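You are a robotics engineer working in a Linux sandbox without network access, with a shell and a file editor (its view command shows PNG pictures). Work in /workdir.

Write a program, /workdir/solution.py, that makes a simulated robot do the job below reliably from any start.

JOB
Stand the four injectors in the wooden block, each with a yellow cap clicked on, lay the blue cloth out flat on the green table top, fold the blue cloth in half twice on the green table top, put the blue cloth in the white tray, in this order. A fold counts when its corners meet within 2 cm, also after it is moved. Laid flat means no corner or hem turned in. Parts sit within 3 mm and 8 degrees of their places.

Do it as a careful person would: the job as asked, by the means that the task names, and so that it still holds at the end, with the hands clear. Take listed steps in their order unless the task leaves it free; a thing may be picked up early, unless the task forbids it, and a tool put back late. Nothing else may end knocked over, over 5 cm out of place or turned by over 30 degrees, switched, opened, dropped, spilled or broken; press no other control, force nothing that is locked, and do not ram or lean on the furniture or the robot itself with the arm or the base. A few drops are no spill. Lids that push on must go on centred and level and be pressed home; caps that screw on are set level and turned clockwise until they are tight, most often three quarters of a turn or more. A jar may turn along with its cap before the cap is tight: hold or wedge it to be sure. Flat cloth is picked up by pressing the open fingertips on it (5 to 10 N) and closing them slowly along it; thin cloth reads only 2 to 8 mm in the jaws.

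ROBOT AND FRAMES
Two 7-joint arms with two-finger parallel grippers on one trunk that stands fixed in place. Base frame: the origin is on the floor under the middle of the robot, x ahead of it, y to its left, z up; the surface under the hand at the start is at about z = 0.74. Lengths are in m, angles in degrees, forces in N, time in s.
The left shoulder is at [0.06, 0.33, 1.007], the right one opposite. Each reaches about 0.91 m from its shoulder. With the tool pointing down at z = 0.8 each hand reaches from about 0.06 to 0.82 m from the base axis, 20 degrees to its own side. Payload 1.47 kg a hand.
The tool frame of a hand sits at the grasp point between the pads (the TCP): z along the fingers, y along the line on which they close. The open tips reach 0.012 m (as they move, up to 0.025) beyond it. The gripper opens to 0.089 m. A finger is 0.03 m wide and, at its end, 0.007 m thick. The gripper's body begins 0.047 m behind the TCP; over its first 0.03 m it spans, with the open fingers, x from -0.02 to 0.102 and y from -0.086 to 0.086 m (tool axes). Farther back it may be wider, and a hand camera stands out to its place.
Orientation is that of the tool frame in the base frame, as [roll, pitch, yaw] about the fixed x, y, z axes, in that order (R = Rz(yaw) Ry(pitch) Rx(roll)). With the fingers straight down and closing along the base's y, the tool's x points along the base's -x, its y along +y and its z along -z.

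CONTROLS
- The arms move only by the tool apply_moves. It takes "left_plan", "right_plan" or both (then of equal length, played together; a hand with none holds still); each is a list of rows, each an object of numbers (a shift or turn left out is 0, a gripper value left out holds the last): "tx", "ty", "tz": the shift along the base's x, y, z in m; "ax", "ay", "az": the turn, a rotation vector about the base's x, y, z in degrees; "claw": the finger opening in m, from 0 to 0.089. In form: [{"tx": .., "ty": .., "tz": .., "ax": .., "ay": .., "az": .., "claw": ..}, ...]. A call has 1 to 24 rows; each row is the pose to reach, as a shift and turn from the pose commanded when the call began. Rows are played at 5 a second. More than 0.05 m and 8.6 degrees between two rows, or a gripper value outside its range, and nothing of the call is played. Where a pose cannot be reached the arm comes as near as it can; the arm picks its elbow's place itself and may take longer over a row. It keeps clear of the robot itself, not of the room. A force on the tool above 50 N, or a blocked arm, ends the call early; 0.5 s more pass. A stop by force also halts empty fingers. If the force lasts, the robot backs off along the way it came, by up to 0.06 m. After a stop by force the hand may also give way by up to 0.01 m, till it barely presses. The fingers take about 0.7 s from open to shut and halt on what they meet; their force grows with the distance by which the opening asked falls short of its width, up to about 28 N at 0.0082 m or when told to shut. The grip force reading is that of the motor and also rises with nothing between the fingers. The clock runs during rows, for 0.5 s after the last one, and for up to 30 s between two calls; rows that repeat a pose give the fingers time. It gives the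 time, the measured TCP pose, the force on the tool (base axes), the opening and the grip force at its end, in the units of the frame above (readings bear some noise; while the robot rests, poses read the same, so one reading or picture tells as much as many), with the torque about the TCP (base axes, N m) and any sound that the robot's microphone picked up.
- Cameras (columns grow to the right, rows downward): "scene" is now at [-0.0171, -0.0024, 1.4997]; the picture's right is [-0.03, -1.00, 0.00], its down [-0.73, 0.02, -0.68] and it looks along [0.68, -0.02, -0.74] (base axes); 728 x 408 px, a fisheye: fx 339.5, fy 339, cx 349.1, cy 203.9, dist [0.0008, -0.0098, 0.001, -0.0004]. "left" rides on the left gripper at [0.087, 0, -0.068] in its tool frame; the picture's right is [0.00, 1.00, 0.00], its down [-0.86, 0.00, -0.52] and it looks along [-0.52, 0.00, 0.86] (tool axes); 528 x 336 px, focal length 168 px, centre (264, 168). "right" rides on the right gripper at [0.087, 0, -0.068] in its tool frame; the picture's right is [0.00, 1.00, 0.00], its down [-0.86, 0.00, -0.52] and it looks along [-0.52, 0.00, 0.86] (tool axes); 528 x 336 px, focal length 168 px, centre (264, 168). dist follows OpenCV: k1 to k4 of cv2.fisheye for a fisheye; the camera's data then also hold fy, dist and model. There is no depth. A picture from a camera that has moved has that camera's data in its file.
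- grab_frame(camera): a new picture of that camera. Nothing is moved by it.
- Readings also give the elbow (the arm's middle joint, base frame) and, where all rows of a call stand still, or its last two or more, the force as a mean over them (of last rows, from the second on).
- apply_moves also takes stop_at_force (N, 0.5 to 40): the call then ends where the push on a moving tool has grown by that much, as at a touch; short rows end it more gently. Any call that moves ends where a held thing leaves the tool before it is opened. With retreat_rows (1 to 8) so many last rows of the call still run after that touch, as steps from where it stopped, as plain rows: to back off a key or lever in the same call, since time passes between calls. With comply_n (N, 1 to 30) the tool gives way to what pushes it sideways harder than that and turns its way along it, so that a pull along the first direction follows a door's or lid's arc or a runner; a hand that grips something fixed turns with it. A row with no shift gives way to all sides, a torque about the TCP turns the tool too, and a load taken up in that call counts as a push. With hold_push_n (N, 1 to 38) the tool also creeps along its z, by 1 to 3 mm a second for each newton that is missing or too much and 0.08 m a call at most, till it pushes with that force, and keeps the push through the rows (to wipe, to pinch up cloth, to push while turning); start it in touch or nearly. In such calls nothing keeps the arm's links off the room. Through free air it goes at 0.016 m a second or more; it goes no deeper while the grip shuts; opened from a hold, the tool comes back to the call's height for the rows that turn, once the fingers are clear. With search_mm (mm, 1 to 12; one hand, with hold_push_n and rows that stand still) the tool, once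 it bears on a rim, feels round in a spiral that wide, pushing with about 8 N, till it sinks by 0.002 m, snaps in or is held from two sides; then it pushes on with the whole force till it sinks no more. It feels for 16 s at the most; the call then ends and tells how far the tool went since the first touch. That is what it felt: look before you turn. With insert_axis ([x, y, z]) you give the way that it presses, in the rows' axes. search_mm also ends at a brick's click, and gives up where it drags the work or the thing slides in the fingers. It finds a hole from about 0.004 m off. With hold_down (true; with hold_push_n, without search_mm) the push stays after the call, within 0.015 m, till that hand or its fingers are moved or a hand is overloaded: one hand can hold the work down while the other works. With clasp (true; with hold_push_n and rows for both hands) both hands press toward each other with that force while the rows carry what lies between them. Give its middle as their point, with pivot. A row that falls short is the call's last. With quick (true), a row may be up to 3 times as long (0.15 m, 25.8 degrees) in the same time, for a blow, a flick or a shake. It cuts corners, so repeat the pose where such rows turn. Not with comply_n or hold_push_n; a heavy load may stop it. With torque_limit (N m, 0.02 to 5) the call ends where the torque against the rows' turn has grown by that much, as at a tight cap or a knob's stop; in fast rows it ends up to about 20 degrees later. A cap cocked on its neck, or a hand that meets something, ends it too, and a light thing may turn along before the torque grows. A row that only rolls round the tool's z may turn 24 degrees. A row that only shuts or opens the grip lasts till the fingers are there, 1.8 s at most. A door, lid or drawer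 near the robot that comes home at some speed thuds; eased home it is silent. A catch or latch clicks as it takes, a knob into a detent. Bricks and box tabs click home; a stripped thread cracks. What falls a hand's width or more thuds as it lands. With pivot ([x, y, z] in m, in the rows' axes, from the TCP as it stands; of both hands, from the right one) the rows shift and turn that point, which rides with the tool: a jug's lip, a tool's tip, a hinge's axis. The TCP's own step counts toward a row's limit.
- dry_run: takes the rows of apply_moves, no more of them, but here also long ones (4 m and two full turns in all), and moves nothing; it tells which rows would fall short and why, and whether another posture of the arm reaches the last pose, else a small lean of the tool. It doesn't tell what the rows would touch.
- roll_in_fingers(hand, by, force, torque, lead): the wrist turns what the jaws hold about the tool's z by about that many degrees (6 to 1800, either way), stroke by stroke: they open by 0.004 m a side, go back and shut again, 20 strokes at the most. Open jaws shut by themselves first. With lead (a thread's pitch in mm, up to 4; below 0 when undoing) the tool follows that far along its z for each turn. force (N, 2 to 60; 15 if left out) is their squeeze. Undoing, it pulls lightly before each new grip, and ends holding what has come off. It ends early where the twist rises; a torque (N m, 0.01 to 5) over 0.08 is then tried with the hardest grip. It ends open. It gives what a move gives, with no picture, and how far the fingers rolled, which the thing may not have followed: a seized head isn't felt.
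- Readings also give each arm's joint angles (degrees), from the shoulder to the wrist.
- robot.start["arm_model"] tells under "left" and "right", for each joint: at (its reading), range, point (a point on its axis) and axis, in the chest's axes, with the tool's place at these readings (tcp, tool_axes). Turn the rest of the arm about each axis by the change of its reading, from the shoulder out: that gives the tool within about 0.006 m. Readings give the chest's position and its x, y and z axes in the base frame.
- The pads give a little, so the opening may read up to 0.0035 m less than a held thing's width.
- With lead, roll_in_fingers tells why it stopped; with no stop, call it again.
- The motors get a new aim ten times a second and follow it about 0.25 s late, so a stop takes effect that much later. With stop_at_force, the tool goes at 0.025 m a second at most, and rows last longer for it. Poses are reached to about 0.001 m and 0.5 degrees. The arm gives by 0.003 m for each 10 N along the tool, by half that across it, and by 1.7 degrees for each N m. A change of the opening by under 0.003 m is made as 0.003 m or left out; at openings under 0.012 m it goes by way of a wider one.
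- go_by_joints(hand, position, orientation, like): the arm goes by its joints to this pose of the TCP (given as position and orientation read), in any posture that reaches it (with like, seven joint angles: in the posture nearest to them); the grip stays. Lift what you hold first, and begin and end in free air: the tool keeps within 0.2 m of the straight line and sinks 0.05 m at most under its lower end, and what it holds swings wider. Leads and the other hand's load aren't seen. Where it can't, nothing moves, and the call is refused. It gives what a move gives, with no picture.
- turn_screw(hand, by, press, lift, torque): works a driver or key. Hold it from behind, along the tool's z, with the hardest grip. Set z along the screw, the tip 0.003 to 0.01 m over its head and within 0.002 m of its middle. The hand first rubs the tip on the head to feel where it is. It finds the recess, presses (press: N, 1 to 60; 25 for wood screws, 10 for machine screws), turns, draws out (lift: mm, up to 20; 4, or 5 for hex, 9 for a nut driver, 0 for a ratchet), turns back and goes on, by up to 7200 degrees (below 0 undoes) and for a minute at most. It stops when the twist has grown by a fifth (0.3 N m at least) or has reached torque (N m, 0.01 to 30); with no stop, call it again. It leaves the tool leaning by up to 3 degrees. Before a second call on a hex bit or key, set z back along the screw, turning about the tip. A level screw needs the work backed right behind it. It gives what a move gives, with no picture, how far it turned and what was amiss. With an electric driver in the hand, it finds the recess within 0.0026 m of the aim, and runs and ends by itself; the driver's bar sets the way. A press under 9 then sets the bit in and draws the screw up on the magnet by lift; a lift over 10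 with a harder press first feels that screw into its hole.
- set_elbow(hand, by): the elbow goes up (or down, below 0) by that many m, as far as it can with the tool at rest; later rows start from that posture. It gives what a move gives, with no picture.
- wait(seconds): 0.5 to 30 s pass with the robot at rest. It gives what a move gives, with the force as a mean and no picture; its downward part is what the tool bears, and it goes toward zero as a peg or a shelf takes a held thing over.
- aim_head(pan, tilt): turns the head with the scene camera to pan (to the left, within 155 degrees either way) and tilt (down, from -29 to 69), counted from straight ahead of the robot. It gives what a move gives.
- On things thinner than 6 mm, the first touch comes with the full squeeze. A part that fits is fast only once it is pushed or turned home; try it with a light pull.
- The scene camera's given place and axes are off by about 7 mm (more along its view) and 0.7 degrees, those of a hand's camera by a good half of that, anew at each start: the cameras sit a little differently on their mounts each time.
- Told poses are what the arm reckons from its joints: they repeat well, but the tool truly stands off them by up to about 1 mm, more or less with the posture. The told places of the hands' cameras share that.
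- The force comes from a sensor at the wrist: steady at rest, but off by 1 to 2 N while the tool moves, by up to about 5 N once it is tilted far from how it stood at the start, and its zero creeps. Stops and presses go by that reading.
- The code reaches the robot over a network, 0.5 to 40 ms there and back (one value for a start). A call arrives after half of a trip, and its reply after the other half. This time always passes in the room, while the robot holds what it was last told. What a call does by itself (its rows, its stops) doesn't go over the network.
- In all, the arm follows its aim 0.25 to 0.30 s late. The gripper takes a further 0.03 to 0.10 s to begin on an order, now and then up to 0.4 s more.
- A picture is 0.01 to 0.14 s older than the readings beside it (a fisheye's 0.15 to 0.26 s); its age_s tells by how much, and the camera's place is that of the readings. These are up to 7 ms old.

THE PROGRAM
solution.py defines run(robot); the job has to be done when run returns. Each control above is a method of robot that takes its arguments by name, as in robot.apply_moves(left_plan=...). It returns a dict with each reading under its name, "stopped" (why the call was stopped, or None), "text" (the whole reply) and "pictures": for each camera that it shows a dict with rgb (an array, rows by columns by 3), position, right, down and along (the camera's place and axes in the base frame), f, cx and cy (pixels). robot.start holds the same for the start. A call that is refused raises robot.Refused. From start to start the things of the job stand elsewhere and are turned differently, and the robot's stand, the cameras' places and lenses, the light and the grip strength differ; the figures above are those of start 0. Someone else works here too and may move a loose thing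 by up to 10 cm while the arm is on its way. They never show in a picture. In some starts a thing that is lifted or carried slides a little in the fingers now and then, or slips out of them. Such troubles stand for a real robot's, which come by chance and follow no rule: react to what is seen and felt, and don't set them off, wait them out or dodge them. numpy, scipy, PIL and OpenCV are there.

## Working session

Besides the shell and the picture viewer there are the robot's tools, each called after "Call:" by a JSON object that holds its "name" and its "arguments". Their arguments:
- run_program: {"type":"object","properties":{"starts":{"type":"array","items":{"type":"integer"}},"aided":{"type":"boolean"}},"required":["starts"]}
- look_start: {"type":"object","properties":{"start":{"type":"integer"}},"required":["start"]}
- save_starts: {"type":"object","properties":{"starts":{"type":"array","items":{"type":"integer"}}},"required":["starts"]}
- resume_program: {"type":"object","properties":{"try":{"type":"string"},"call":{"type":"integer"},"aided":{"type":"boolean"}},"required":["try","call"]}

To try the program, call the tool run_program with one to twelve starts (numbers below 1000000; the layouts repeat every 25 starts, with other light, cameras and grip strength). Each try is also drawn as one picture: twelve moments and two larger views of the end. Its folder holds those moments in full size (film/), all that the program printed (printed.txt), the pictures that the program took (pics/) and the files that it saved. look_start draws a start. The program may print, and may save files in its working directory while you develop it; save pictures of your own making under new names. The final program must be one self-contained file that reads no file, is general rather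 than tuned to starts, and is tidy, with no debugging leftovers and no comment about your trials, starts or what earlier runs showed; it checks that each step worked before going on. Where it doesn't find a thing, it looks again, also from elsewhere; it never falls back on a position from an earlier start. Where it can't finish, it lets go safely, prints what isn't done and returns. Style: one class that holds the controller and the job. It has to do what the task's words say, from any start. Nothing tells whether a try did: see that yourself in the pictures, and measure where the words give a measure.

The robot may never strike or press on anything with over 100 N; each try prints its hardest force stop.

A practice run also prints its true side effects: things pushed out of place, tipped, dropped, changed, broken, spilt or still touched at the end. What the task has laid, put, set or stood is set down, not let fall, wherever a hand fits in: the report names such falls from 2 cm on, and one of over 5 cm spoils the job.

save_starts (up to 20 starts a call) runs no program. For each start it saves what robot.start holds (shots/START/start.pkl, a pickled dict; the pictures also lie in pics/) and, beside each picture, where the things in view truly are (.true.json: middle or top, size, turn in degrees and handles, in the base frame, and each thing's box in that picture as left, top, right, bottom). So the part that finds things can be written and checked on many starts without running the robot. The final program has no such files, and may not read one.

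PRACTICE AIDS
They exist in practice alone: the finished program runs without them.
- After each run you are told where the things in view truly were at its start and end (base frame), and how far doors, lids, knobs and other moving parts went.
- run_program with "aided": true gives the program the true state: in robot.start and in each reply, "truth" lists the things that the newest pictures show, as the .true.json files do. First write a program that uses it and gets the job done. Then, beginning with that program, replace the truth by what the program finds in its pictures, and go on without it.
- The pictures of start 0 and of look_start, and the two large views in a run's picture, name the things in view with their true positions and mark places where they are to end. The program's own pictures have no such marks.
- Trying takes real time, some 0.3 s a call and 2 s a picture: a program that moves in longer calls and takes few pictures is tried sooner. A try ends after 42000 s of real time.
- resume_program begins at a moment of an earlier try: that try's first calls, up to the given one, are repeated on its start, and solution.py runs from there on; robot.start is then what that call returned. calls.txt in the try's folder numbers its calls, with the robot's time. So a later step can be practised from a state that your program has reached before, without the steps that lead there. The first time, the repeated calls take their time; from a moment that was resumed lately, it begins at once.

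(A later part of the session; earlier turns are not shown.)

Call:
{"name": "run_program", "arguments": {"starts": [25,27,28,29,31,32,33,34,35,36,37,39], "aided": true}}

```text
start 25: the program ran to its end; ended at 76 s after 55 calls; force stops 0; side effects: none; picture: runs/026_start25/film.png
truly, at the start (base frame, m): tested injector middle [0.479, 0.44, 0.765], turned 80.0 degrees; tested injector middle [0.352, 0.429, 0.765], turned 96.0 degrees; tested injector middle [0.52, 0.402, 0.802], turned -90.0 degrees; tested injector middle [0.52, 0.356, 0.802], turned -90.0 degrees; yellow dust cap middle [0.3, 0.455, 0.759], turned 31.0 degrees; yellow dust cap middle [0.314, 0.287, 0.747], turned -14.0 degrees; yellow dust cap middle [0.359, 0.501, 0.759], turned -96.0 degrees; yellow dust cap middle [0.324, 0.373, 0.759], turned 127.0 degrees; blue cloth middle [0.406, -0.185, 0.763], its own corners [[0.502, -0.134, 0.741], [0.456, -0.232, 0.741], [0.359, -0.194, 0.801], [0.428, -0.095, 0.741]], 21% lying open; green table top top [0.62, 0.24, 0.74], turned -90.0 degrees; cloth tray top [0.719, 0.362, 0.744], turned -97.0 degrees; red peg middle [0.635, -0.105, 0.746], turned -4.0 degrees; carrying block middle [0.422, 0.425, 0.777], turned -90.0 degrees; yellow peg middle [0.635, -0.155, 0.746], turned 5.0 degrees; injector board middle [0.43, 0.425, 0.77], turned -90.0 degrees; peg tin middle [0.745, -0.125, 0.755], turned 0.0 degrees
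truly, at the end (base frame, m): tested injector middle [0.479, 0.44, 0.765], turned 80.0 degrees; tested injector middle [0.352, 0.429, 0.765], turned 96.0 degrees; tested injector middle [0.52, 0.402, 0.802], turned -90.0 degrees; tested injector middle [0.52, 0.356, 0.802], turned -90.0 degrees; yellow dust cap middle [0.3, 0.455, 0.759], turned 31.0 degrees; yellow dust cap middle [0.359, 0.501, 0.759], turned -96.0 degrees; yellow dust cap middle [0.324, 0.373, 0.759], turned 127.0 degrees; blue cloth middle [0.406, -0.185, 0.763], its own corners [[0.502, -0.134, 0.741], [0.456, -0.232, 0.741], [0.359, -0.194, 0.801], [0.428, -0.095, 0.741]], 21% lying open; green table top top [0.62, 0.24, 0.74], turned -90.0 degrees; cloth tray top [0.719, 0.362, 0.744], turned -97.0 degrees; carrying block middle [0.422, 0.425, 0.777], turned -90.0 degrees; injector board middle [0.43, 0.425, 0.77], turned -90.0 degrees; white tray middle [0.719, 0.362, 0.751], turned -97.0 degrees; red peg middle [0.635, -0.105, 0.746], turned -4.0 degrees; yellow peg middle [0.635, -0.155, 0.746], turned 5.0 degrees

start 27: the program ran to its end; ended at 76 s after 55 calls; force stops 0; side effects: none; picture: runs/026_start27/film.png
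truly, at the start (base frame, m): tested injector middle [0.52, 0.394, 0.802], turned -90.0 degrees; tested injector middle [0.48, 0.324, 0.765], turned 97.0 degrees; tested injector middle [0.52, 0.302, 0.802], turned -90.0 degrees; tested injector middle [0.521, 0.179, 0.753], turned -173.0 degrees; yellow dust cap middle [0.368, 0.358, 0.759], turned 149.0 degrees; yellow dust cap middle [0.357, 0.415, 0.759], turned 63.0 degrees; yellow dust cap middle [0.311, 0.294, 0.759], turned 176.0 degrees; yellow dust cap middle [0.323, 0.23, 0.759], turned -57.0 degrees; blue cloth middle [0.406, -0.314, 0.758], its own corners [[0.52, -0.283, 0.758], [0.464, -0.36, 0.741], [0.353, -0.352, 0.741], [0.396, -0.221, 0.742]], 25% lying open; green table top top [0.62, 0.14, 0.74], turned -90.0 degrees; cloth tray top [0.728, 0.294, 0.744], turned -103.0 degrees; carrying block middle [0.422, 0.325, 0.777], turned -90.0 degrees; injector board middle [0.43, 0.325, 0.77], turned -90.0 degrees; red peg middle [0.635, -0.205, 0.746], turned -4.0 degrees; orange t-shirt middle [0.413, 0.605, 0.783], its own corners (two of the hem, then the upper outer ends) [[0.294, 0.605, 0.749], [0.452, 0.621, 0.745], [0.314, 0.489, 0.756], [0.336, 0.686, 0.749]], the middle of its top edge [0.541, 0.534, 0.746], 14% lying open; yellow peg middle [0.635, -0.255, 0.746], turned 5.0 degrees
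truly, at the end (base frame, m): tested injector middle [0.52, 0.394, 0.802], turned -90.0 degrees; tested injector middle [0.48, 0.324, 0.765], turned 97.0 degrees; tested injector middle [0.52, 0.302, 0.802], turned -90.0 degrees; tested injector middle [0.521, 0.179, 0.753], turned -173.0 degrees; yellow dust cap middle [0.368, 0.358, 0.759], turned 149.0 degrees; yellow dust cap middle [0.357, 0.415, 0.759], turned 63.0 degrees; yellow dust cap middle [0.311, 0.294, 0.759], turned 176.0 degrees; yellow dust cap middle [0.323, 0.23, 0.759], turned -57.0 degrees; blue cloth middle [0.406, -0.314, 0.758], its own corners [[0.52, -0.283, 0.758], [0.464, -0.36, 0.741], [0.353, -0.352, 0.741], [0.396, -0.221, 0.742]], 25% lying open; green table top top [0.62, 0.14, 0.74], turned -90.0 degrees; cloth tray top [0.728, 0.294, 0.744], turned -103.0 degrees; carrying block middle [0.422, 0.325, 0.777], turned -90.0 degrees; injector board middle [0.43, 0.325, 0.77], turned -90.0 degrees; white tray middle [0.728, 0.294, 0.751], turned -103.0 degrees; red peg middle [0.635, -0.205, 0.746], turned -4.0 degrees; yellow peg middle [0.635, -0.255, 0.746], turned 5.0 degrees

start 28: the program ran to its end; ended at 75 s after 55 calls; force stops 0; side effects: none; picture: runs/026_start28/film.png
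truly, at the start (base frame, m): tested injector middle [0.525, 0.381, 0.784], turned -92.0 degrees; tested injector middle [0.354, 0.3, 0.765], turned 85.0 degrees; tested injector middle [0.52, 0.252, 0.802], turned -90.0 degrees; tested injector middle [0.478, 0.138, 0.753], turned -114.0 degrees; yellow dust cap middle [0.311, 0.306, 0.759], turned 75.0 degrees; yellow dust cap middle [0.28, 0.247, 0.749], turned 88.0 degrees; yellow dust cap middle [0.285, 0.384, 0.748], turned 47.0 degrees; yellow dust cap middle [0.306, 0.201, 0.759], turned -95.0 degrees; blue cloth middle [0.438, -0.409, 0.759], its own corners [[0.553, -0.391, 0.76], [0.475, -0.46, 0.741], [0.374, -0.438, 0.741], [0.451, -0.324, 0.744]], 23% lying open; green table top top [0.62, 0.09, 0.74], turned -90.0 degrees; cloth tray top [0.695, 0.215, 0.744], turned -92.0 degrees; carrying block middle [0.422, 0.275, 0.777], turned -90.0 degrees; injector board middle [0.43, 0.275, 0.77], turned -90.0 degrees; white tray middle [0.695, 0.215, 0.751], turned -92.0 degrees; orange t-shirt middle [0.413, 0.557, 0.783], its own corners (two of the hem, then the upper outer ends) [[0.294, 0.556, 0.749], [0.452, 0.573, 0.745], [0.315, 0.44, 0.756], [0.335, 0.637, 0.749]], the middle of its top edge [0.542, 0.486, 0.746], 14% lying open; laundry tray middle [0.42, 0.548, 0.762], turned -90.0 degrees
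truly, at the end (base frame, m): tested injector middle [0.525, 0.381, 0.784], turned -92.0 degrees; tested injector middle [0.354, 0.3, 0.765], turned 85.0 degrees; tested injector middle [0.52, 0.252, 0.802], turned -90.0 degrees; tested injector middle [0.478, 0.138, 0.753], turned -114.0 degrees; yellow dust cap middle [0.311, 0.306, 0.759], turned 75.0 degrees; yellow dust cap middle [0.285, 0.384, 0.748], turned 47.0 degrees; yellow dust cap middle [0.306, 0.201, 0.759], turned -95.0 degrees; blue cloth middle [0.438, -0.409, 0.759], its own corners [[0.553, -0.391, 0.76], [0.475, -0.46, 0.741], [0.374, -0.438, 0.741], [0.451, -0.324, 0.744]], 23% lying open; green table top top [0.62, 0.09, 0.74], turned -90.0 degrees; cloth tray top [0.695, 0.215, 0.744], turned -92.0 degrees; carrying block middle [0.422, 0.275, 0.777], turned -90.0 degrees; injector board middle [0.43, 0.275, 0.77], turned -90.0 degrees; white tray middle [0.695, 0.215, 0.751], turned -92.0 degrees; red peg middle [0.635, -0.255, 0.746], turned -4.0 degrees; yellow peg middle [0.635, -0.305, 0.746], turned 5.0 degrees

start 29: the program ran to its end; ended at 74 s after 55 calls; force stops 0; side effects: none; picture: runs/026_start29/film.png
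truly, at the start (base frame, m): tested injector middle [0.623, 0.387, 0.764], turned 27.0 degrees; tested injector middle [0.633, 0.459, 0.764], turned -16.0 degrees; tested injector middle [0.67, 0.352, 0.802], turned -90.0 degrees; tested injector middle [0.67, 0.306, 0.802], turned -90.0 degrees; yellow dust cap middle [0.485, 0.444, 0.759], turned -90.0 degrees; yellow dust cap middle [0.459, 0.243, 0.747], turned 0.0 degrees; yellow dust cap middle [0.487, 0.239, 0.747], turned 27.0 degrees; blue cloth middle [0.543, -0.251, 0.763], its own corners [[0.652, -0.252, 0.753], [0.571, -0.303, 0.741], [0.498, -0.261, 0.741], [0.58, -0.164, 0.742]], 22% lying open; green table top top [0.77, 0.19, 0.74], turned -90.0 degrees; cloth tray top [0.84, 0.375, 0.744], turned -90.0 degrees; carrying block middle [0.572, 0.375, 0.777], turned -90.0 degrees; injector board middle [0.58, 0.375, 0.77], turned -90.0 degrees; orange t-shirt middle [0.563, 0.658, 0.783], its own corners (two of the hem, then the upper outer ends) [[0.444, 0.657, 0.749], [0.601, 0.674, 0.745], [0.465, 0.542, 0.756], [0.485, 0.739, 0.749]], the middle of its top edge [0.692, 0.587, 0.746], 14% lying open; red peg middle [0.785, -0.155, 0.746], turned -4.0 degrees; laundry tray middle [0.57, 0.649, 0.762], turned -90.0 degrees; yellow peg middle [0.785, -0.205, 0.746], turned 5.0 degrees
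truly, at the end (base frame, m): tested injector middle [0.623, 0.387, 0.764], turned 27.0 degrees; tested injector middle [0.633, 0.459, 0.764], turned -16.0 degrees; tested injector middle [0.67, 0.352, 0.802], turned -90.0 degrees; tested injector middle [0.67, 0.306, 0.802], turned -90.0 degrees; yellow dust cap middle [0.485, 0.444, 0.759], turned -90.0 degrees; yellow dust cap middle [0.459, 0.243, 0.747], turned 0.0 degrees; yellow dust cap middle [0.487, 0.239, 0.747], turned 27.0 degrees; blue cloth middle [0.543, -0.251, 0.763], its own corners [[0.652, -0.252, 0.753], [0.571, -0.303, 0.741], [0.498, -0.261, 0.741], [0.58, -0.164, 0.742]], 22% lying open; green table top top [0.77, 0.19, 0.74], turned -90.0 degrees; cloth tray top [0.84, 0.375, 0.744], turned -90.0 degrees; carrying block middle [0.572, 0.375, 0.777], turned -90.0 degrees; injector board middle [0.58, 0.375, 0.77], turned -90.0 degrees; white tray middle [0.84, 0.375, 0.751], turned -90.0 degrees; red peg middle [0.785, -0.155, 0.746], turned -4.0 degrees; yellow peg middle [0.785, -0.205, 0.746], turned 5.0 degrees

start 31: the program ran to its end; ended at 75 s after 55 calls; force stops 0; side effects: none; picture: runs/026_start31/film.png
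truly, at the start (base frame, m): tested injector middle [0.283, 0.281, 0.765], turned 1.0 degrees; tested injector middle [0.47, 0.298, 0.802], turned -90.0 degrees; tested injector middle [0.431, 0.302, 0.765], turned -82.0 degrees; tested injector middle [0.29, 0.185, 0.764], turned 123.0 degrees; yellow dust cap middle [0.312, 0.333, 0.759], turned 59.0 degrees; yellow dust cap middle [0.48, 0.165, 0.747], turned -55.0 degrees; yellow dust cap middle [0.237, 0.203, 0.748], turned -90.0 degrees; yellow dust cap middle [0.251, 0.369, 0.759], turned -62.0 degrees; blue cloth middle [0.339, -0.38, 0.757], its own corners [[0.454, -0.371, 0.745], [0.395, -0.428, 0.741], [0.295, -0.392, 0.741], [0.236, -0.297, 0.741]], 29% lying open; green table top top [0.57, 0.09, 0.74], turned -90.0 degrees; cloth tray top [0.658, 0.263, 0.744], turned -88.0 degrees; carrying block middle [0.372, 0.275, 0.777], turned -90.0 degrees; injector board middle [0.38, 0.275, 0.77], turned -90.0 degrees; white tray middle [0.658, 0.263, 0.751], turned -88.0 degrees; orange t-shirt middle [0.363, 0.555, 0.783], its own corners (two of the hem, then the upper outer ends) [[0.244, 0.555, 0.749], [0.402, 0.571, 0.745], [0.264, 0.439, 0.756], [0.285, 0.636, 0.749]], the middle of its top edge [0.491, 0.484, 0.746], 14% lying open; laundry tray middle [0.37, 0.547, 0.762], turned -90.0 degrees
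truly, at the end (base frame, m): tested injector middle [0.283, 0.281, 0.765], turned 1.0 degrees; tested injector middle [0.47, 0.298, 0.802], turned -90.0 degrees; tested injector middle [0.431, 0.302, 0.765], turned -82.0 degrees; tested injector middle [0.29, 0.185, 0.764], turned 123.0 degrees; yellow dust cap middle [0.312, 0.333, 0.759], turned 59.0 degrees; yellow dust cap middle [0.48, 0.165, 0.747], turned -55.0 degrees; yellow dust cap middle [0.237, 0.203, 0.748], turned -90.0 degrees; yellow dust cap middle [0.251, 0.369, 0.759], turned -62.0 degrees; blue cloth middle [0.339, -0.38, 0.757], its own corners [[0.454, -0.371, 0.745], [0.395, -0.428, 0.741], [0.295, -0.392, 0.741], [0.236, -0.297, 0.741]], 29% lying open; green table top top [0.57, 0.09, 0.74], turned -90.0 degrees; cloth tray top [0.658, 0.263, 0.744], turned -88.0 degrees; carrying block middle [0.372, 0.275, 0.777], turned -90.0 degrees; injector board middle [0.38, 0.275, 0.77], turned -90.0 degrees; white tray middle [0.658, 0.263, 0.751], turned -88.0 degrees; red peg middle [0.585, -0.255, 0.746], turned -4.0 degrees; yellow peg middle [0.585, -0.305, 0.746], turned 5.0 degrees

start 32: the program ran to its end; ended at 75 s after 55 calls; force stops 0; side effects: none; picture: runs/026_start32/film.png
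truly, at the start (base frame, m): tested injector middle [0.526, 0.408, 0.764], turned 25.0 degrees; tested injector middle [0.57, 0.348, 0.802], turned -90.0 degrees; tested injector middle [0.57, 0.302, 0.802], turned -90.0 degrees; tested injector middle [0.57, 0.256, 0.802], turned -90.0 degrees; yellow dust cap middle [0.361, 0.404, 0.759], turned 56.0 degrees; yellow dust cap middle [0.417, 0.417, 0.759], turned -14.0 degrees; yellow dust cap middle [0.423, 0.34, 0.759], turned 6.0 degrees; yellow dust cap middle [0.529, 0.365, 0.759], turned -113.0 degrees; blue cloth middle [0.448, -0.348, 0.76], its own corners [[0.546, -0.312, 0.741], [0.493, -0.415, 0.741], [0.369, -0.354, 0.741], [0.491, -0.298, 0.786]], 24% lying open; green table top top [0.67, 0.14, 0.74], turned -90.0 degrees; cloth tray top [0.778, 0.266, 0.744], turned -104.0 degrees; carrying block middle [0.472, 0.325, 0.777], turned -90.0 degrees; injector board middle [0.48, 0.325, 0.77], turned -90.0 degrees
truly, at the end (base frame, m): tested injector middle [0.526, 0.408, 0.764], turned 25.0 degrees; tested injector middle [0.57, 0.348, 0.802], turned -90.0 degrees; tested injector middle [0.57, 0.302, 0.802], turned -90.0 degrees; tested injector middle [0.57, 0.256, 0.802], turned -90.0 degrees; yellow dust cap middle [0.361, 0.404, 0.759], turned 56.0 degrees; yellow dust cap middle [0.423, 0.34, 0.759], turned 6.0 degrees; yellow dust cap middle [0.529, 0.365, 0.759], turned -113.0 degrees; blue cloth middle [0.448, -0.348, 0.76], its own corners [[0.546, -0.312, 0.741], [0.493, -0.415, 0.741], [0.369, -0.354, 0.741], [0.491, -0.298, 0.786]], 24% lying open; green table top top [0.67, 0.14, 0.74], turned -90.0 degrees; cloth tray top [0.778, 0.266, 0.744], turned -104.0 degrees; carrying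 block middle [0.472, 0.325, 0.777], turned -90.0 degrees; injector board middle [0.48, 0.325, 0.77], turned -90.0 degrees; white tray middle [0.778, 0.266, 0.751], turned -104.0 degrees; red peg middle [0.685, -0.205, 0.746], turned -4.0 degrees; yellow peg middle [0.685, -0.255, 0.746], turned 5.0 degrees

start 33: the program ran to its end; ended at 74 s after 55 calls; force stops 0; side effects: none; picture: runs/026_start33/film.png
truly, at the start (base frame, m): tested injector middle [0.498, 0.36, 0.765], turned 11.0 degrees; tested injector middle [0.67, 0.348, 0.802], turned -90.0 degrees; tested injector middle [0.67, 0.302, 0.802], turned -90.0 degrees; tested injector middle [0.67, 0.256, 0.802], turned -90.0 degrees; yellow dust cap middle [0.45, 0.322, 0.759], turned -179.0 degrees; yellow dust cap middle [0.485, 0.238, 0.759], turned 19.0 degrees; yellow dust cap middle [0.436, 0.252, 0.747], turned -178.0 degrees; blue cloth middle [0.559, -0.361, 0.761], its own corners [[0.61, -0.28, 0.741], [0.6, -0.404, 0.741], [0.507, -0.378, 0.741], [0.596, -0.277, 0.748]], 20% lying open; green table top top [0.77, 0.14, 0.74], turned -90.0 degrees; cloth tray top [0.84, 0.325, 0.744], turned -90.0 degrees; orange t-shirt middle [0.563, 0.605, 0.783], its own corners (two of the hem, then the upper outer ends) [[0.444, 0.605, 0.749], [0.602, 0.621, 0.745], [0.464, 0.489, 0.756], [0.486, 0.686, 0.749]], the middle of its top edge [0.691, 0.534, 0.746], 14% lying open; laundry tray middle [0.57, 0.597, 0.762], turned -90.0 degrees
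truly, at the end (base frame, m): tested injector middle [0.498, 0.36, 0.765], turned 11.0 degrees; tested injector middle [0.67, 0.348, 0.802], turned -90.0 degrees; tested injector middle [0.67, 0.302, 0.802], turned -90.0 degrees; tested injector middle [0.67, 0.256, 0.802], turned -90.0 degrees; yellow dust cap middle [0.623, 0.33, 0.759], turned 81.0 degrees; yellow dust cap middle [0.45, 0.322, 0.759], turned -179.0 degrees; yellow dust cap middle [0.485, 0.238, 0.759], turned 19.0 degrees; yellow dust cap middle [0.436, 0.252, 0.747], turned -178.0 degrees; blue cloth middle [0.559, -0.361, 0.761], its own corners [[0.61, -0.28, 0.741], [0.6, -0.404, 0.741], [0.507, -0.378, 0.741], [0.596, -0.277, 0.748]], 20% lying open; green table top top [0.77, 0.14, 0.74], turned -90.0 degrees; cloth tray top [0.84, 0.325, 0.744], turned -90.0 degrees; carrying block middle [0.572, 0.325, 0.777], turned -90.0 degrees; injector board middle [0.58, 0.325, 0.77], turned -90.0 degrees; white tray middle [0.84, 0.325, 0.751], turned -90.0 degrees; red peg middle [0.785, -0.205, 0.746], turned -4.0 degrees; yellow peg middle [0.785, -0.255, 0.746], turned 5.0 degrees

start 34: the program ran to its end; ended at 75 s after 55 calls; force stops 0; side effects: none; picture: runs/026_start34/film.png
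truly, at the start (base frame, m): tested injector middle [0.52, 0.344, 0.802], turned -90.0 degrees; tested injector middle [0.52, 0.298, 0.802], turned -90.0 degrees; tested injector middle [0.52, 0.252, 0.802], turned -90.0 degrees; tested injector middle [0.52, 0.17, 0.785], turned -100.0 degrees; yellow dust cap middle [0.335, 0.344, 0.759], turned -90.0 degrees; yellow dust cap middle [0.477, 0.356, 0.759], turned -26.0 degrees; yellow dust cap middle [0.304, 0.135, 0.747], turned -175.0 degrees; yellow dust cap middle [0.357, 0.18, 0.759], turned 144.0 degrees; blue cloth middle [0.413, -0.423, 0.763], its own corners [[0.505, -0.391, 0.745], [0.453, -0.479, 0.741], [0.362, -0.435, 0.741], [0.448, -0.338, 0.741]], 21% lying open; green table top top [0.62, 0.09, 0.74], turned -90.0 degrees; cloth tray top [0.732, 0.18, 0.744], turned -112.0 degrees; carrying block middle [0.422, 0.275, 0.777], turned -90.0 degrees; injector board middle [0.43, 0.275, 0.77], turned -90.0 degrees; red peg middle [0.635, -0.255, 0.746], turned -4.0 degrees
truly, at the end (base frame, m): tested injector middle [0.52, 0.344, 0.802], turned -90.0 degrees; tested injector middle [0.52, 0.298, 0.802], turned -90.0 degrees; tested injector middle [0.52, 0.252, 0.802], turned -90.0 degrees; tested injector middle [0.52, 0.17, 0.785], turned -100.0 degrees; yellow dust cap middle [0.335, 0.344, 0.759], turned -90.0 degrees; yellow dust cap middle [0.477, 0.356, 0.759], turned -26.0 degrees; yellow dust cap middle [0.304, 0.135, 0.747], turned -175.0 degrees; yellow dust cap middle [0.357, 0.18, 0.759], turned 144.0 degrees; blue cloth middle [0.413, -0.423, 0.763], its own corners [[0.505, -0.391, 0.745], [0.453, -0.479, 0.741], [0.362, -0.435, 0.741], [0.448, -0.338, 0.741]], 21% lying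 open; green table top top [0.62, 0.09, 0.74], turned -90.0 degrees; cloth tray top [0.732, 0.18, 0.744], turned -112.0 degrees; carrying block middle [0.422, 0.275, 0.777], turned -90.0 degrees; injector board middle [0.43, 0.275, 0.77], turned -90.0 degrees; white tray middle [0.732, 0.18, 0.751], turned -112.0 degrees; red peg middle [0.635, -0.255, 0.746], turned -4.0 degrees; yellow peg middle [0.635, -0.305, 0.746], turned 5.0 degrees

start 35: the program ran to its end; ended at 75 s after 55 calls; force stops 0; side effects: none; picture: runs/026_start35/film.png
truly, at the start (base frame, m): tested injector middle [0.34, 0.209, 0.752], turned 80.0 degrees; tested injector middle [0.479, 0.329, 0.764], turned 159.0 degrees; tested injector middle [0.52, 0.302, 0.802], turned -90.0 degrees; tested injector middle [0.52, 0.256, 0.802], turned -90.0 degrees; yellow dust cap middle [0.335, 0.394, 0.759], turned -90.0 degrees; yellow dust cap middle [0.305, 0.35, 0.759], turned 135.0 degrees; yellow dust cap middle [0.331, 0.432, 0.748], turned -1.0 degrees; blue cloth middle [0.44, -0.289, 0.761], its own corners [[0.544, -0.249, 0.759], [0.49, -0.36, 0.741], [0.381, -0.234, 0.741], [0.479, -0.219, 0.741]], 24% lying open; green table top top [0.62, 0.14, 0.74], turned -90.0 degrees; cloth tray top [0.721, 0.298, 0.744], turned -96.0 degrees; carrying block middle [0.422, 0.325, 0.777], turned -90.0 degrees; injector board middle [0.43, 0.325, 0.77], turned -90.0 degrees; red peg middle [0.635, -0.205, 0.746], turned -4.0 degrees; yellow peg middle [0.635, -0.255, 0.746], turned 5.0 degrees
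truly, at the end (base frame, m): tested injector middle [0.34, 0.209, 0.752], turned 80.0 degrees; tested injector middle [0.479, 0.329, 0.764], turned 159.0 degrees; tested injector middle [0.52, 0.302, 0.802], turned -90.0 degrees; tested injector middle [0.52, 0.256, 0.802], turned -90.0 degrees; yellow dust cap middle [0.335, 0.394, 0.759], turned -90.0 degrees; yellow dust cap middle [0.305, 0.35, 0.759], turned 135.0 degrees; yellow dust cap middle [0.461, 0.417, 0.759], turned -147.0 degrees; yellow dust cap middle [0.331, 0.432, 0.748], turned -1.0 degrees; blue cloth middle [0.44, -0.289, 0.761], its own corners [[0.544, -0.249, 0.759], [0.49, -0.36, 0.741], [0.381, -0.234, 0.741], [0.479, -0.219, 0.741]], 24% lying open; green table top top [0.62, 0.14, 0.74], turned -90.0 degrees; cloth tray top [0.721, 0.298, 0.744], turned -96.0 degrees; carrying block middle [0.422, 0.325, 0.777], turned -90.0 degrees; injector board middle [0.43, 0.325, 0.77], turned -90.0 degrees; white tray middle [0.721, 0.298, 0.751], turned -96.0 degrees; red peg middle [0.635, -0.205, 0.746], turned -4.0 degrees; yellow peg middle [0.635, -0.255, 0.746], turned 5.0 degrees

start 36: the program ran to its end; ended at 74 s after 55 calls; force stops 0; side effects: none; picture: runs/026_start36/film.png
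truly, at the start (base frame, m): tested injector middle [0.678, 0.341, 0.752], turned 91.0 degrees; tested injector middle [0.67, 0.248, 0.802], turned -90.0 degrees; tested injector middle [0.67, 0.202, 0.802], turned -90.0 degrees; tested injector middle [0.67, 0.156, 0.802], turned -90.0 degrees; yellow dust cap middle [0.447, 0.177, 0.759], turned 175.0 degrees; yellow dust cap middle [0.49, 0.166, 0.759], turned 89.0 degrees; yellow dust cap middle [0.461, 0.332, 0.748], turned -179.0 degrees; blue cloth middle [0.591, -0.407, 0.761], its own corners [[0.66, -0.324, 0.754], [0.65, -0.444, 0.741], [0.528, -0.422, 0.741], [0.621, -0.361, 0.777]], 20% lying open; green table top top [0.77, 0.04, 0.74], turned -90.0 degrees; cloth tray top [0.87, 0.182, 0.744], turned -102.0 degrees; orange t-shirt middle [0.563, 0.509, 0.783], its own corners (two of the hem, then the upper outer ends) [[0.444, 0.508, 0.749], [0.601, 0.526, 0.745], [0.467, 0.391, 0.757], [0.484, 0.589, 0.749]], the middle of its top edge [0.693, 0.439, 0.746], 14% lying open; laundry tray middle [0.57, 0.501, 0.762], turned -89.0 degrees
truly, at the end (base frame, m): tested injector middle [0.678, 0.341, 0.752], turned 91.0 degrees; tested injector middle [0.67, 0.248, 0.802], turned -90.0 degrees; tested injector middle [0.67, 0.202, 0.802], turned -90.0 degrees; tested injector middle [0.67, 0.156, 0.802], turned -90.0 degrees; yellow dust cap middle [0.49, 0.166, 0.759], turned 89.0 degrees; yellow dust cap middle [0.623, 0.268, 0.759], turned -112.0 degrees; blue cloth middle [0.591, -0.407, 0.761], its own corners [[0.66, -0.324, 0.754], [0.65, -0.444, 0.741], [0.528, -0.422, 0.741], [0.621, -0.361, 0.777]], 20% lying open; green table top top [0.77, 0.04, 0.74], turned -90.0 degrees; cloth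 tray top [0.87, 0.182, 0.744], turned -102.0 degrees; carrying block middle [0.572, 0.225, 0.777], turned -90.0 degrees; injector board middle [0.58, 0.225, 0.77], turned -90.0 degrees; white tray middle [0.87, 0.182, 0.751], turned -102.0 degrees; red peg middle [0.785, -0.305, 0.746], turned -4.0 degrees; yellow peg middle [0.785, -0.355, 0.746], turned 5.0 degrees

start 37: the program ran to its end; ended at 75 s after 55 calls; force stops 0; side effects: none; picture: runs/026_start37/film.png
truly, at the start (base frame, m): tested injector middle [0.52, 0.394, 0.802], turned -90.0 degrees; tested injector middle [0.481, 0.395, 0.764], turned -161.0 degrees; tested injector middle [0.461, 0.345, 0.764], turned 0.0 degrees; tested injector middle [0.479, 0.264, 0.781], turned -53.0 degrees; yellow dust cap middle [0.346, 0.268, 0.759], turned -115.0 degrees; yellow dust cap middle [0.331, 0.433, 0.748], turned 0.0 degrees; yellow dust cap middle [0.31, 0.193, 0.747], turned -105.0 degrees; yellow dust cap middle [0.372, 0.409, 0.759], turned -101.0 degrees; blue cloth middle [0.447, -0.34, 0.76], its own corners [[0.555, -0.309, 0.747], [0.512, -0.403, 0.741], [0.356, -0.345, 0.741], [0.445, -0.255, 0.748]], 24% lying open; green table top top [0.62, 0.14, 0.74], turned -90.0 degrees; cloth tray top [0.723, 0.309, 0.744], turned -86.0 degrees; carrying block middle [0.418, 0.325, 0.777], turned -91.0 degrees; injector board middle [0.43, 0.325, 0.77], turned -90.0 degrees; orange t-shirt middle [0.413, 0.605, 0.783], its own corners (two of the hem, then the upper outer ends) [[0.294, 0.605, 0.749], [0.452, 0.621, 0.745], [0.314, 0.489, 0.756], [0.336, 0.686, 0.749]], the middle of its top edge [0.541, 0.534, 0.746], 14% lying open; white tray middle [0.723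, 0.309, 0.751], turned -86.0 degrees; laundry tray middle [0.42, 0.597, 0.762], turned -90.0 degrees
truly, at the end (base frame, m): tested injector middle [0.52, 0.394, 0.802], turned -90.0 degrees; tested injector middle [0.481, 0.395, 0.764], turned -161.0 degrees; tested injector middle [0.461, 0.345, 0.764], turned 0.0 degrees; tested injector middle [0.479, 0.264, 0.781], turned -53.0 degrees; yellow dust cap middle [0.346, 0.268, 0.759], turned -115.0 degrees; yellow dust cap middle [0.31, 0.193, 0.747], turned -105.0 degrees; yellow dust cap middle [0.372, 0.409, 0.759], turned -101.0 degrees; blue cloth middle [0.447, -0.34, 0.76], its own corners [[0.555, -0.309, 0.747], [0.512, -0.403, 0.741], [0.356, -0.345, 0.741], [0.445, -0.255, 0.748]], 24% lying open; green table top top [0.62, 0.14, 0.74], turned -90.0 degrees; cloth tray top [0.723, 0.309, 0.744], turned -86.0 degrees; carrying block middle [0.418, 0.325, 0.777], turned -91.0 degrees; injector board middle [0.43, 0.325, 0.77], turned -90.0 degrees; red peg middle [0.635, -0.205, 0.746], turned -4.0 degrees; white tray middle [0.723, 0.309, 0.751], turned -86.0 degrees; yellow peg middle [0.635, -0.255, 0.746], turned 5.0 degrees

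start 39: the program ran to its end; ended at 83 s after 61 calls; force stops 0; side effects: none; picture: runs/026_start39/film.png
truly, at the start (base frame, m): tested injector middle [0.57, 0.344, 0.802], turned -90.0 degrees; tested injector middle [0.398, 0.389, 0.753], turned -93.0 degrees; tested injector middle [0.539, 0.275, 0.764], turned 29.0 degrees; tested injector middle [0.541, 0.331, 0.764], turned -121.0 degrees; yellow dust cap middle [0.396, 0.32, 0.759], turned -52.0 degrees; yellow dust cap middle [0.352, 0.303, 0.759], turned -93.0 degrees; yellow dust cap middle [0.385, 0.252, 0.759], turned -90.0 degrees; blue cloth middle [0.466, -0.377, 0.759], its own corners [[0.584, -0.356, 0.76], [0.52, -0.441, 0.741], [0.421, -0.38, 0.741], [0.467, -0.29, 0.756]], 25% lying open; green table top top [0.67, 0.09, 0.74], turned -90.0 degrees; cloth tray top [0.77, 0.208, 0.744], turned -103.0 degrees; carrying block middle [0.469, 0.275, 0.777], turned -90.0 degrees; injector board middle [0.48, 0.275, 0.77], turned -90.0 degrees
truly, at the end (base frame, m): tested injector middle [0.57, 0.344, 0.802], turned -90.0 degrees; tested injector middle [0.398, 0.389, 0.753], turned -93.0 degrees; tested injector middle [0.539, 0.275, 0.764], turned 29.0 degrees; tested injector middle [0.541, 0.331, 0.764], turned -121.0 degrees; yellow dust cap middle [0.396, 0.32, 0.759], turned -52.0 degrees; yellow dust cap middle [0.352, 0.303, 0.759], turned -93.0 degrees; yellow dust cap middle [0.385, 0.252, 0.759], turned -90.0 degrees; yellow dust cap middle [0.588, 0.251, 0.759], turned -157.0 degrees; blue cloth middle [0.466, -0.377, 0.759], its own corners [[0.584, -0.356, 0.76], [0.52, -0.441, 0.741], [0.421, -0.38, 0.741], [0.467, -0.29, 0.756]], 25%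 lying open; green table top top [0.67, 0.09, 0.74], turned -90.0 degrees; cloth tray top [0.77, 0.208, 0.744], turned -103.0 degrees; carrying block middle [0.469, 0.275, 0.777], turned -90.0 degrees; injector board middle [0.48, 0.275, 0.77], turned -90.0 degrees; white tray middle [0.77, 0.208, 0.751], turned -103.0 degrees; orange t-shirt middle [0.463, 0.556, 0.783], its own corners (two of the hem, then the upper outer ends) [[0.344, 0.556, 0.749], [0.502, 0.572, 0.745], [0.364, 0.44, 0.756], [0.386, 0.637, 0.749]], the middle of its top edge [0.591, 0.484, 0.746], 14% lying open; folded orange t-shirt middle [0.793, 0.541, 0.769], turned -89.0 degrees
```

```bash
cd /workdir; cat > lg.sh <<'E'
#!/bin/bash
# lg.sh run [grep -v pattern]: condensed logs
for d in /workdir/runs/$1*; do echo "== $(basename $d)"; grep -v '   try' $d/log.txt | grep -Ev "${2:-^cal|^\{}" | sed 's/array//g; s/np.float64//g; s/  */ /g; s/\.\]/]/g; s/\. / /g; s/\., /,/g; s/\[ /[/g; s/injector/inj/g; s/ , /,/g' | cut -c1-${3:-170}; done
E
chmod +x lg.sh; ./lg.sh 026 '^cal|^\{|^      cap|  plan cap.*cost 0\.|clutter' 150; grep -h clutter runs/026*/log.txt | tr -d ' ' | tr '\n' ' '
```

```text
== 026_start25
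#55 t=76 SURVEY 5 views cpu 5.8 block [-7 0 50] -0.1 seated ['ir2', 'ir3']
 inj [-78 5 12] [0.13 -0.99 0 ] 0.13 err [-1 2 -1] tilt 94
 inj [49 16 12] [-0.2 -0.98 0 ] 0.10 err [-0 1 -1] tilt 94
 plan inj [0.3514 0.431 0.7644] [0.1324 -0.9912 0 ] 236 ('cost 1.12', ([8,15,4]), ([-20,15,4]), 0.0075, ([0,0,0.018]), 0.087, ([0.4493, 0.1856, 0.7523
 plan inj [0.4785 0.4413 0.7644] [-0.1958 -0.9807 0 ] 204 None
 plan cap [0.3124 0.2884 0.747 ] [-0 -0 -1] 701 ('cost 2.43', ([-15,40,0]), ([-104,-30,-0]), 0.0, ([0.01,0,0.0245]), 0.029, ([0.4493, 0.2306, 0.7534])
== 026_start27
#55 t=76 SURVEY 5 views cpu 5.7 block [-8 0 50] -0.1 seated ['ir0', 'ir2']
 inj [92 -150 0] [0.12 -0.99 0 ] 0.16 err [1 -4 -1] tilt 90
 inj [50 0 12] [0.13 -0.99 0 ] 0.09 err [1 1 -1] tilt 94
 plan inj [0.5221 0.1754 0.7524] [0.1167 -0.9932 0 ] 28 ('cost 0.60', ([-83,10,-0]), ([28,10,-0]), 0.019, ([0,0,0.0189]), 0.039, ([0.4804, 0.0699, 0.7
 plan inj [0.4806 0.3251 0.7644] [0.1322 -0.9912 0 ] 172 ('cost 1.82', ([8,0,4]), ([-37,15,4]), 0.0075, ([0.005, 0,0.018]), 0.087, ([0.3904, 0.0849, 0
 plan cap [0.3105 0.2941 0.759 ] [0 0 1] 386 ('cost 1.12', ([-15,10,0]), ([-30,10,-0]), 0.0, ([0,0,0.0245]), 0.029, ([0.4054, 0.1299, 0.7473]))
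== 026_start28
#55 t=75 SURVEY 5 views cpu 5.9 block [-8 0 50] -0.2 seated ['ir2']
 inj [95 105 33] [0.02 -0.2 0.98] 0.09 err [-1 -2 1] tilt 12
 inj [48 -136 0] [0.9 -0.43 0 ] 0.12 err [-1 -0 -1] tilt 90
 inj [-78 26 12] [-0.09 -1 0 ] 0.13 err [-3 1 -1] tilt 94
 plan inj [0.5244 0.3793 0.7846] [0.0216 -0.1991 0.9797] 415 ('cost 2.28', ([-96,-39,-4]), ([-132,40,-0]), 0.019, ([0,0,0.0219]), 0.039, ([0.3892, 0.0
 plan inj [0.4767 0.1379 0.7524] [0.9045 -0.4264 0 ] 12 ('cost 0.48', ([-25,10,-0]), ([20,10,-0]), 0.019, ([0,0,0.0189]), 0.039, ([0.4342, 0.0194, 0.7
 plan inj [0.3513 0.3008 0.7644] [-0.0854 -0.9963 0 ] 258 ('cost 1.15', ([-5,15,4]), ([-46,15,4]), 0.0075, ([0,0,0.018]), 0.087, ([0.3442, 0.0344, 0.7
 plan cap [0.277 0.2469 0.7485] [-0.9949 -0.1004 -0 ] 80 None
 plan cap [0.277 0.2469 0.7485] [-0.9949 -0.1004 -0 ] 200 ('cost 1.34', ([6,10,0]), ([-39,10,0]), 0.0, ([0.01,0,0.021]), 0.029, ([0.3742, 0.0794, 0.74
 plan cap [0.3094 0.3066 0.759 ] [0 0 1] 396 ('cost 1.15', ([0,10,0]), ([-45,10,-0]), 0.0, ([0,0,0.0245]), 0.029, ([0.3742, 0.0794, 0.7473]))
 plan cap [0.2844 0.3849 0.7485] [-0.8022 0.5971 -0 ] 84 None
 plan cap [0.2844 0.3849 0.7485] [-0.8022 0.5971 -0 ] 204 None
 plan cap [0.2844 0.3849 0.7485] [0 0 1] 330 ('cost 4.81', ([90,-50,0]), ([45,-50,0]), 0.0, ([-0.01,0,0.0245]), 0.023, ([0.3742, 0.0794, 0.7473]))
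== 026_start29
#55 t=74 SURVEY 5 views cpu 5.4 block [-6 -0 50] 0.1 seated ['ir2', 'ir3']
 inj [45 12 12] [0.47 -0.88 0 ] 0.09 err [0 -1 0] tilt 90
 inj [54 84 12] [0.28 0.96 0 ] 0.10 err [-1 -2 0] tilt 90
 plan inj [0.623 0.3859 0.7644] [0.4703 -0.8825 0 ] 204 None
 plan inj [0.632 0.4572 0.7644] [0.2795 0.9601 0 ] 204 None
 plan cap [0.486 0.2383 0.747 ] [-0 -0 -1] 701 ('cost 2.32', ([-15,10,0]), ([71,-60,-0]), 0.0, ([-0.005,0,0.0245]), 0.029, ([0.5077, 0.1786, 0.7534]))
 plan cap [0.4588 0.2428 0.747 ] [-0 -0 -1] 701 ('cost 2.34', ([-15,10,0]), ([70,-60,-0]), 0.0, ([-0.005,0,0.0245]), 0.029, ([0.5077, 0.1636, 0.7534])
 plan cap [0.6756 0.4809 0.7485] [0.104 0.9946 0 ] 84 None
 plan cap [0.6756 0.4809 0.7485] [0.104 0.9946 0 ] 204 None
 plan cap [0.6756 0.4809 0.7485] [0 0 1] 286 None
== 026_start31
#55 t=75 SURVEY 5 views cpu 5.8 block [-7 1 50] 0.8 seated ['ir1']
 inj [-90 -93 12] [-0.82 -0.57 0 ] 0.13 err [0 -3 0] tilt 90
 inj [-99 5 12] [-1 -0.03 0 ] 0.18 err [-2 -1 -1] tilt 94
 inj [51 30 12] [-0.18 0.98 0 ] 0.16 err [-0 3 -1] tilt 94
 plan inj [0.2903 0.1823 0.7644] [-0.8242 -0.5663 0 ] 426 ('cost 1.42', ([-56,15,4]), ([-46,15,4]), 0.0075, ([0,0,0.018]), 0.087, ([0.3399, 0.0351, 0.
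 plan inj [0.2811 0.2803 0.7644] [-0.9996 -0.0286 0 ] 328 ('cost 1.80', ([2,10,0]), ([-76,10,0]), 0.019, ([0,0,0.0189]), 0.039, ([0.3399, 0.0351, 0.75
 plan inj [0.4307 0.3048 0.7644] [-0.1759 0.9844 0 ] 237 ('cost 2.40', ([10,-0,-4]), ([-46,15,-4]), 0.0075, ([0.005, 0,0.018]), 0.087, ([0.3399, 0.035
 plan cap [0.2374 0.2016 0.747 ] [0 0 1] 385 ('cost 2.14', ([0,10,0]), ([-45,10,-0]), 0.0, ([0.01,0,0.023]), 0.029, ([0.3399, 0.0351, 0.7473]))
 plan cap [0.25 0.3672 0.7605] [0.9946 -0.1042 0 ] 480 ('cost 3.57', ([-6,10,-0]), ([54,-60,-0]), 0.0, ([-0.01,0,0.0245]), 0.029, ([0.3999, 0.0801, 0.
 plan cap [0.4805 0.1668 0.747 ] [0 0 1] 361 ('cost 1.51', ([-90,10,0]), ([-30,10,0]), 0.0, ([-0.01,0,0.0245]), 0.029, ([0.3999, 0.0801, 0.7473]))
== 026_start32
#55 t=75 SURVEY 5 views cpu 5.3 block [-7 -0 50] 0.0 seated ['ir1', 'ir2', 'ir3']
 inj [47 83 12] [0.48 -0.88 0 ] 0.12 err [-0 1 0] tilt 90
 plan inj [0.5258 0.4087 0.7644] [0.4761 -0.8794 0 ] 204 None
 plan cap [0.3605 0.4041 0.7605] [0.9621 -0.2725 -0 ] 667 ('cost 2.55', ([-16,10,-0]), ([60,-60,0]), 0.0, ([-0.01,0,0.0245]), 0.029, ([0.4091, 0.1305,
 plan cap [0.5296 0.3653 0.759 ] [0 0 1] 286 None
== 026_start33
#55 t=74 SURVEY 5 views cpu 5.4 block [-7 0 50] -0.1 seated ['ir1', 'ir2', 'ir3']
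 inj [-80 36 12] [-0.98 -0.2 0 ] 0.14 err [1 1 -1] tilt 94
 plan inj [0.4988 0.3607 0.7644] [-0.9801 -0.1987 0 ] 10 ('cost 0.52', ([11,10,0]), ([31,10,0]), 0.019, ([0,0,0.0189]), 0.039, ([0.5091, 0.085,0.7523]
== 026_start34
#55 t=74 SURVEY 5 views cpu 5.3 block [-7 0 50] 0.1 seated ['ir0', 'ir1', 'ir2']
 inj [90 -97 36] [-0.02 -0.17 0.99] 0.11 err [-1 8 3] tilt 0
 plan inj [0.5186 0.1778 0.7884] [-0.0201 -0.1666 0.9858] 512 ('cost 2.73', ([-97,60,0]), ([-127,-40,0]), 0.019, ([0,0,0.0219]), 0.039, ([0.449,0.0352
 plan cap [0.3045 0.1352 0.7485] [0.9876 0.1571 -0 ] 701 ('cost 2.47', ([9,30,-0]), ([-103,-40,0]), 0.0, ([0,0,0.0245]), 0.029, ([0.359,0.0502, 0.7525
 plan cap [0.4766 0.3567 0.759 ] [0 0 1] 202 ('cost 1.01', ([-15,0,0]), ([-30,0,0]), 0.0, ([0,0,0.023]), 0.029, ([0.449,0.0802, 0.7473]))
== 026_start35
#55 t=75 SURVEY 5 views cpu 5.7 block [-7 -0 50] -0.1 seated ['ir2', 'ir3']
 inj [-89 -115 0] [0.99 -0.17 0 ] 0.13 err [-0 2 0] tilt 90
 inj [51 5 12] [-0.38 -0.93 0 ] 0.10 err [0 1 0] tilt 90
 plan inj [0.3398 0.2106 0.7524] [0.986 -0.1667 0 ] 142 ('cost 1.24', ([-100,15,-4]), ([-37,15,-4]), 0.0075, ([0,0,0.018]), 0.087, ([0.3888, 0.0855, 0
 plan inj [0.4793 0.33 0.7644] [-0.3783 -0.9257 0 ] 204 None
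 plan cap [0.3039 0.3508 0.759 ] [0 0 1] 439 ('cost 1.20', ([0,10,0]), ([-30,10,-0]), 0.0, ([0,0,0.0245]), 0.029, ([0.3888, 0.1005, 0.7473]))
 plan cap [0.4604 0.4182 0.7605] [0.0664 -0.9978 -0 ] 84 None
 plan cap [0.4604 0.4182 0.7605] [0.0664 -0.9978 -0 ] 195 None
 plan cap [0.3311 0.4343 0.7485] [-0.1659 0.9861 0 ] 84 None
 plan cap [0.3311 0.4343 0.7485] [-0.1659 0.9861 0 ] 195 None
 plan cap [0.3311 0.4343 0.7485] [0 0 1] 286 None
== 026_start36
#55 t=74 SURVEY 5 views cpu 5.4 block [-6 -0 50] 0.4 seated ['ir1', 'ir2', 'ir3']
 inj [97 117 0] [1 0.04 0 ] 0.09 err [-3 1 0] tilt 90
 plan inj [0.6751 0.3421 0.7524] [0.9992 0.0398 0 ] 121 None
 plan cap [0.46 0.3328 0.7485] [-0.0877 0.9961 0 ] 84 None
 plan cap [0.46 0.3328 0.7485] [-0.0877 0.9961 0 ] 195 None
 plan cap [0.46 0.3328 0.7485] [0 0 1] 286 None
== 026_start37
#55 t=75 SURVEY 5 views cpu 5.9 block [-12 0 50] -1.6 seated ['ir0']
 inj [51 -61 31] [-0.74 0.3 0.6 ] 0.13 err [2 -1 2] tilt 53
 inj [52 71 12] [-0.34 0.94 0 ] 0.09 err [1 -0 0] tilt 90
 inj [31 21 12] [0.02 1 0 ] 0.06 err [0 0 0] tilt 90
 plan inj [0.481 0.2634 0.7829] [-0.7434 0.2957 0.6 ] 175 ('cost 1.43', ([-19,27,-13]), ([-122,-10,0]), 0.019, ([0,0,0.0219]), 0.039, ([0.4804, 0.069,
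 plan inj [0.4822 0.3949 0.7644] [-0.3351 0.9422 0 ] 262 ('cost 3.11', ([-68,-10,-15]), ([-127,-10,0]), 0.026, ([0,0,0.0219]), 0.032, ([0.3904, 0.084,
 plan inj [0.4614 0.3454 0.7644] [0.0189 0.9998 0 ] 195 None
 plan cap [0.3089 0.1925 0.747 ] [-0 -0 -1] 701 ('cost 2.42', ([-30,40,-0]), ([55,-30,-0]), 0.0, ([0.01,0,0.0245]), 0.029, ([0.3904, 0.099,0.7534]))
 plan cap [0.372 0.4092 0.7605] [0.3832 -0.9237 -0 ] 84 None
 plan cap [0.372 0.4092 0.7605] [0.3832 -0.9237 -0 ] 195 None
 plan cap [0.3314 0.434 0.7485] [-0.1672 0.9859 0 ] 84 None
 plan cap [0.3314 0.434 0.7485] [-0.1672 0.9859 0 ] 195 None
 plan cap [0.3314 0.434 0.7485] [0 0 1] 286 None
== 026_start39
#61 t=83 SURVEY 7 views cpu 8.8 block [-10 0 50] -0.2 seated ['ir0']
 inj [63 56 12] [-0.87 0.5 0 ] 0.09 err [2 -0 0] tilt 90
 inj [62 -1 12] [-0.52 0.85 0 ] 0.09 err [3 -1 0] tilt 90
 inj [-79 113 0] [1 -0.04 0 ] 0.14 err [2 -1 -1] tilt 93
 plan inj [0.5425 0.3307 0.7644] [-0.8657 0.5005 0 ] 200 None
 plan inj [0.5418 0.2736 0.7644] [-0.5248 0.8512 0 ] 204 None
 plan inj [0.3999 0.3882 0.7524] [0.9993 -0.0363 0 ] 141 None
 plan cap [0.5883 0.2516 0.759 ] [0 0 1] 286 None
clutter[0.13,0.11,0.1,0.09,0.05,0.09,0.56,0.91] clutter[0.14,0.1,0.1,0.1,0.71,0.08,0.63,0.1] clutter[0.12,0.09,0.08,0.08,0.19,0.07,0.43,0.09] clutter[0.12,0.08,0.08,0.09,0.09,0.07,0.42,0.63] clutter[0.13,0.11,0.11,0.1,0.15,0.4,0.12,0.13] clutter[0.15,0.09,0.1,0.1,0.13,0.39,0.33,0.62] clutter[0.11,0.08,0.09,0.08,0.08,0.37,0.52,0.65] clutter[0.12,0.09,0.1,0.11,0.51,0.38,0.52,0.15] clutter[0.12,0.09,0.11,0.09,0.08,0.06,0.56,0.55] clutter[0.11,0.08,0.12,0.09,0.07,0.38,0.55,0.55] clutter[0.11,0.08,0.09,0.08,0.44,0.1,0.11,0.1] clutter[0.14,0.1,0.11,0.1,0.58,0.1,0.09,0.06] 
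```

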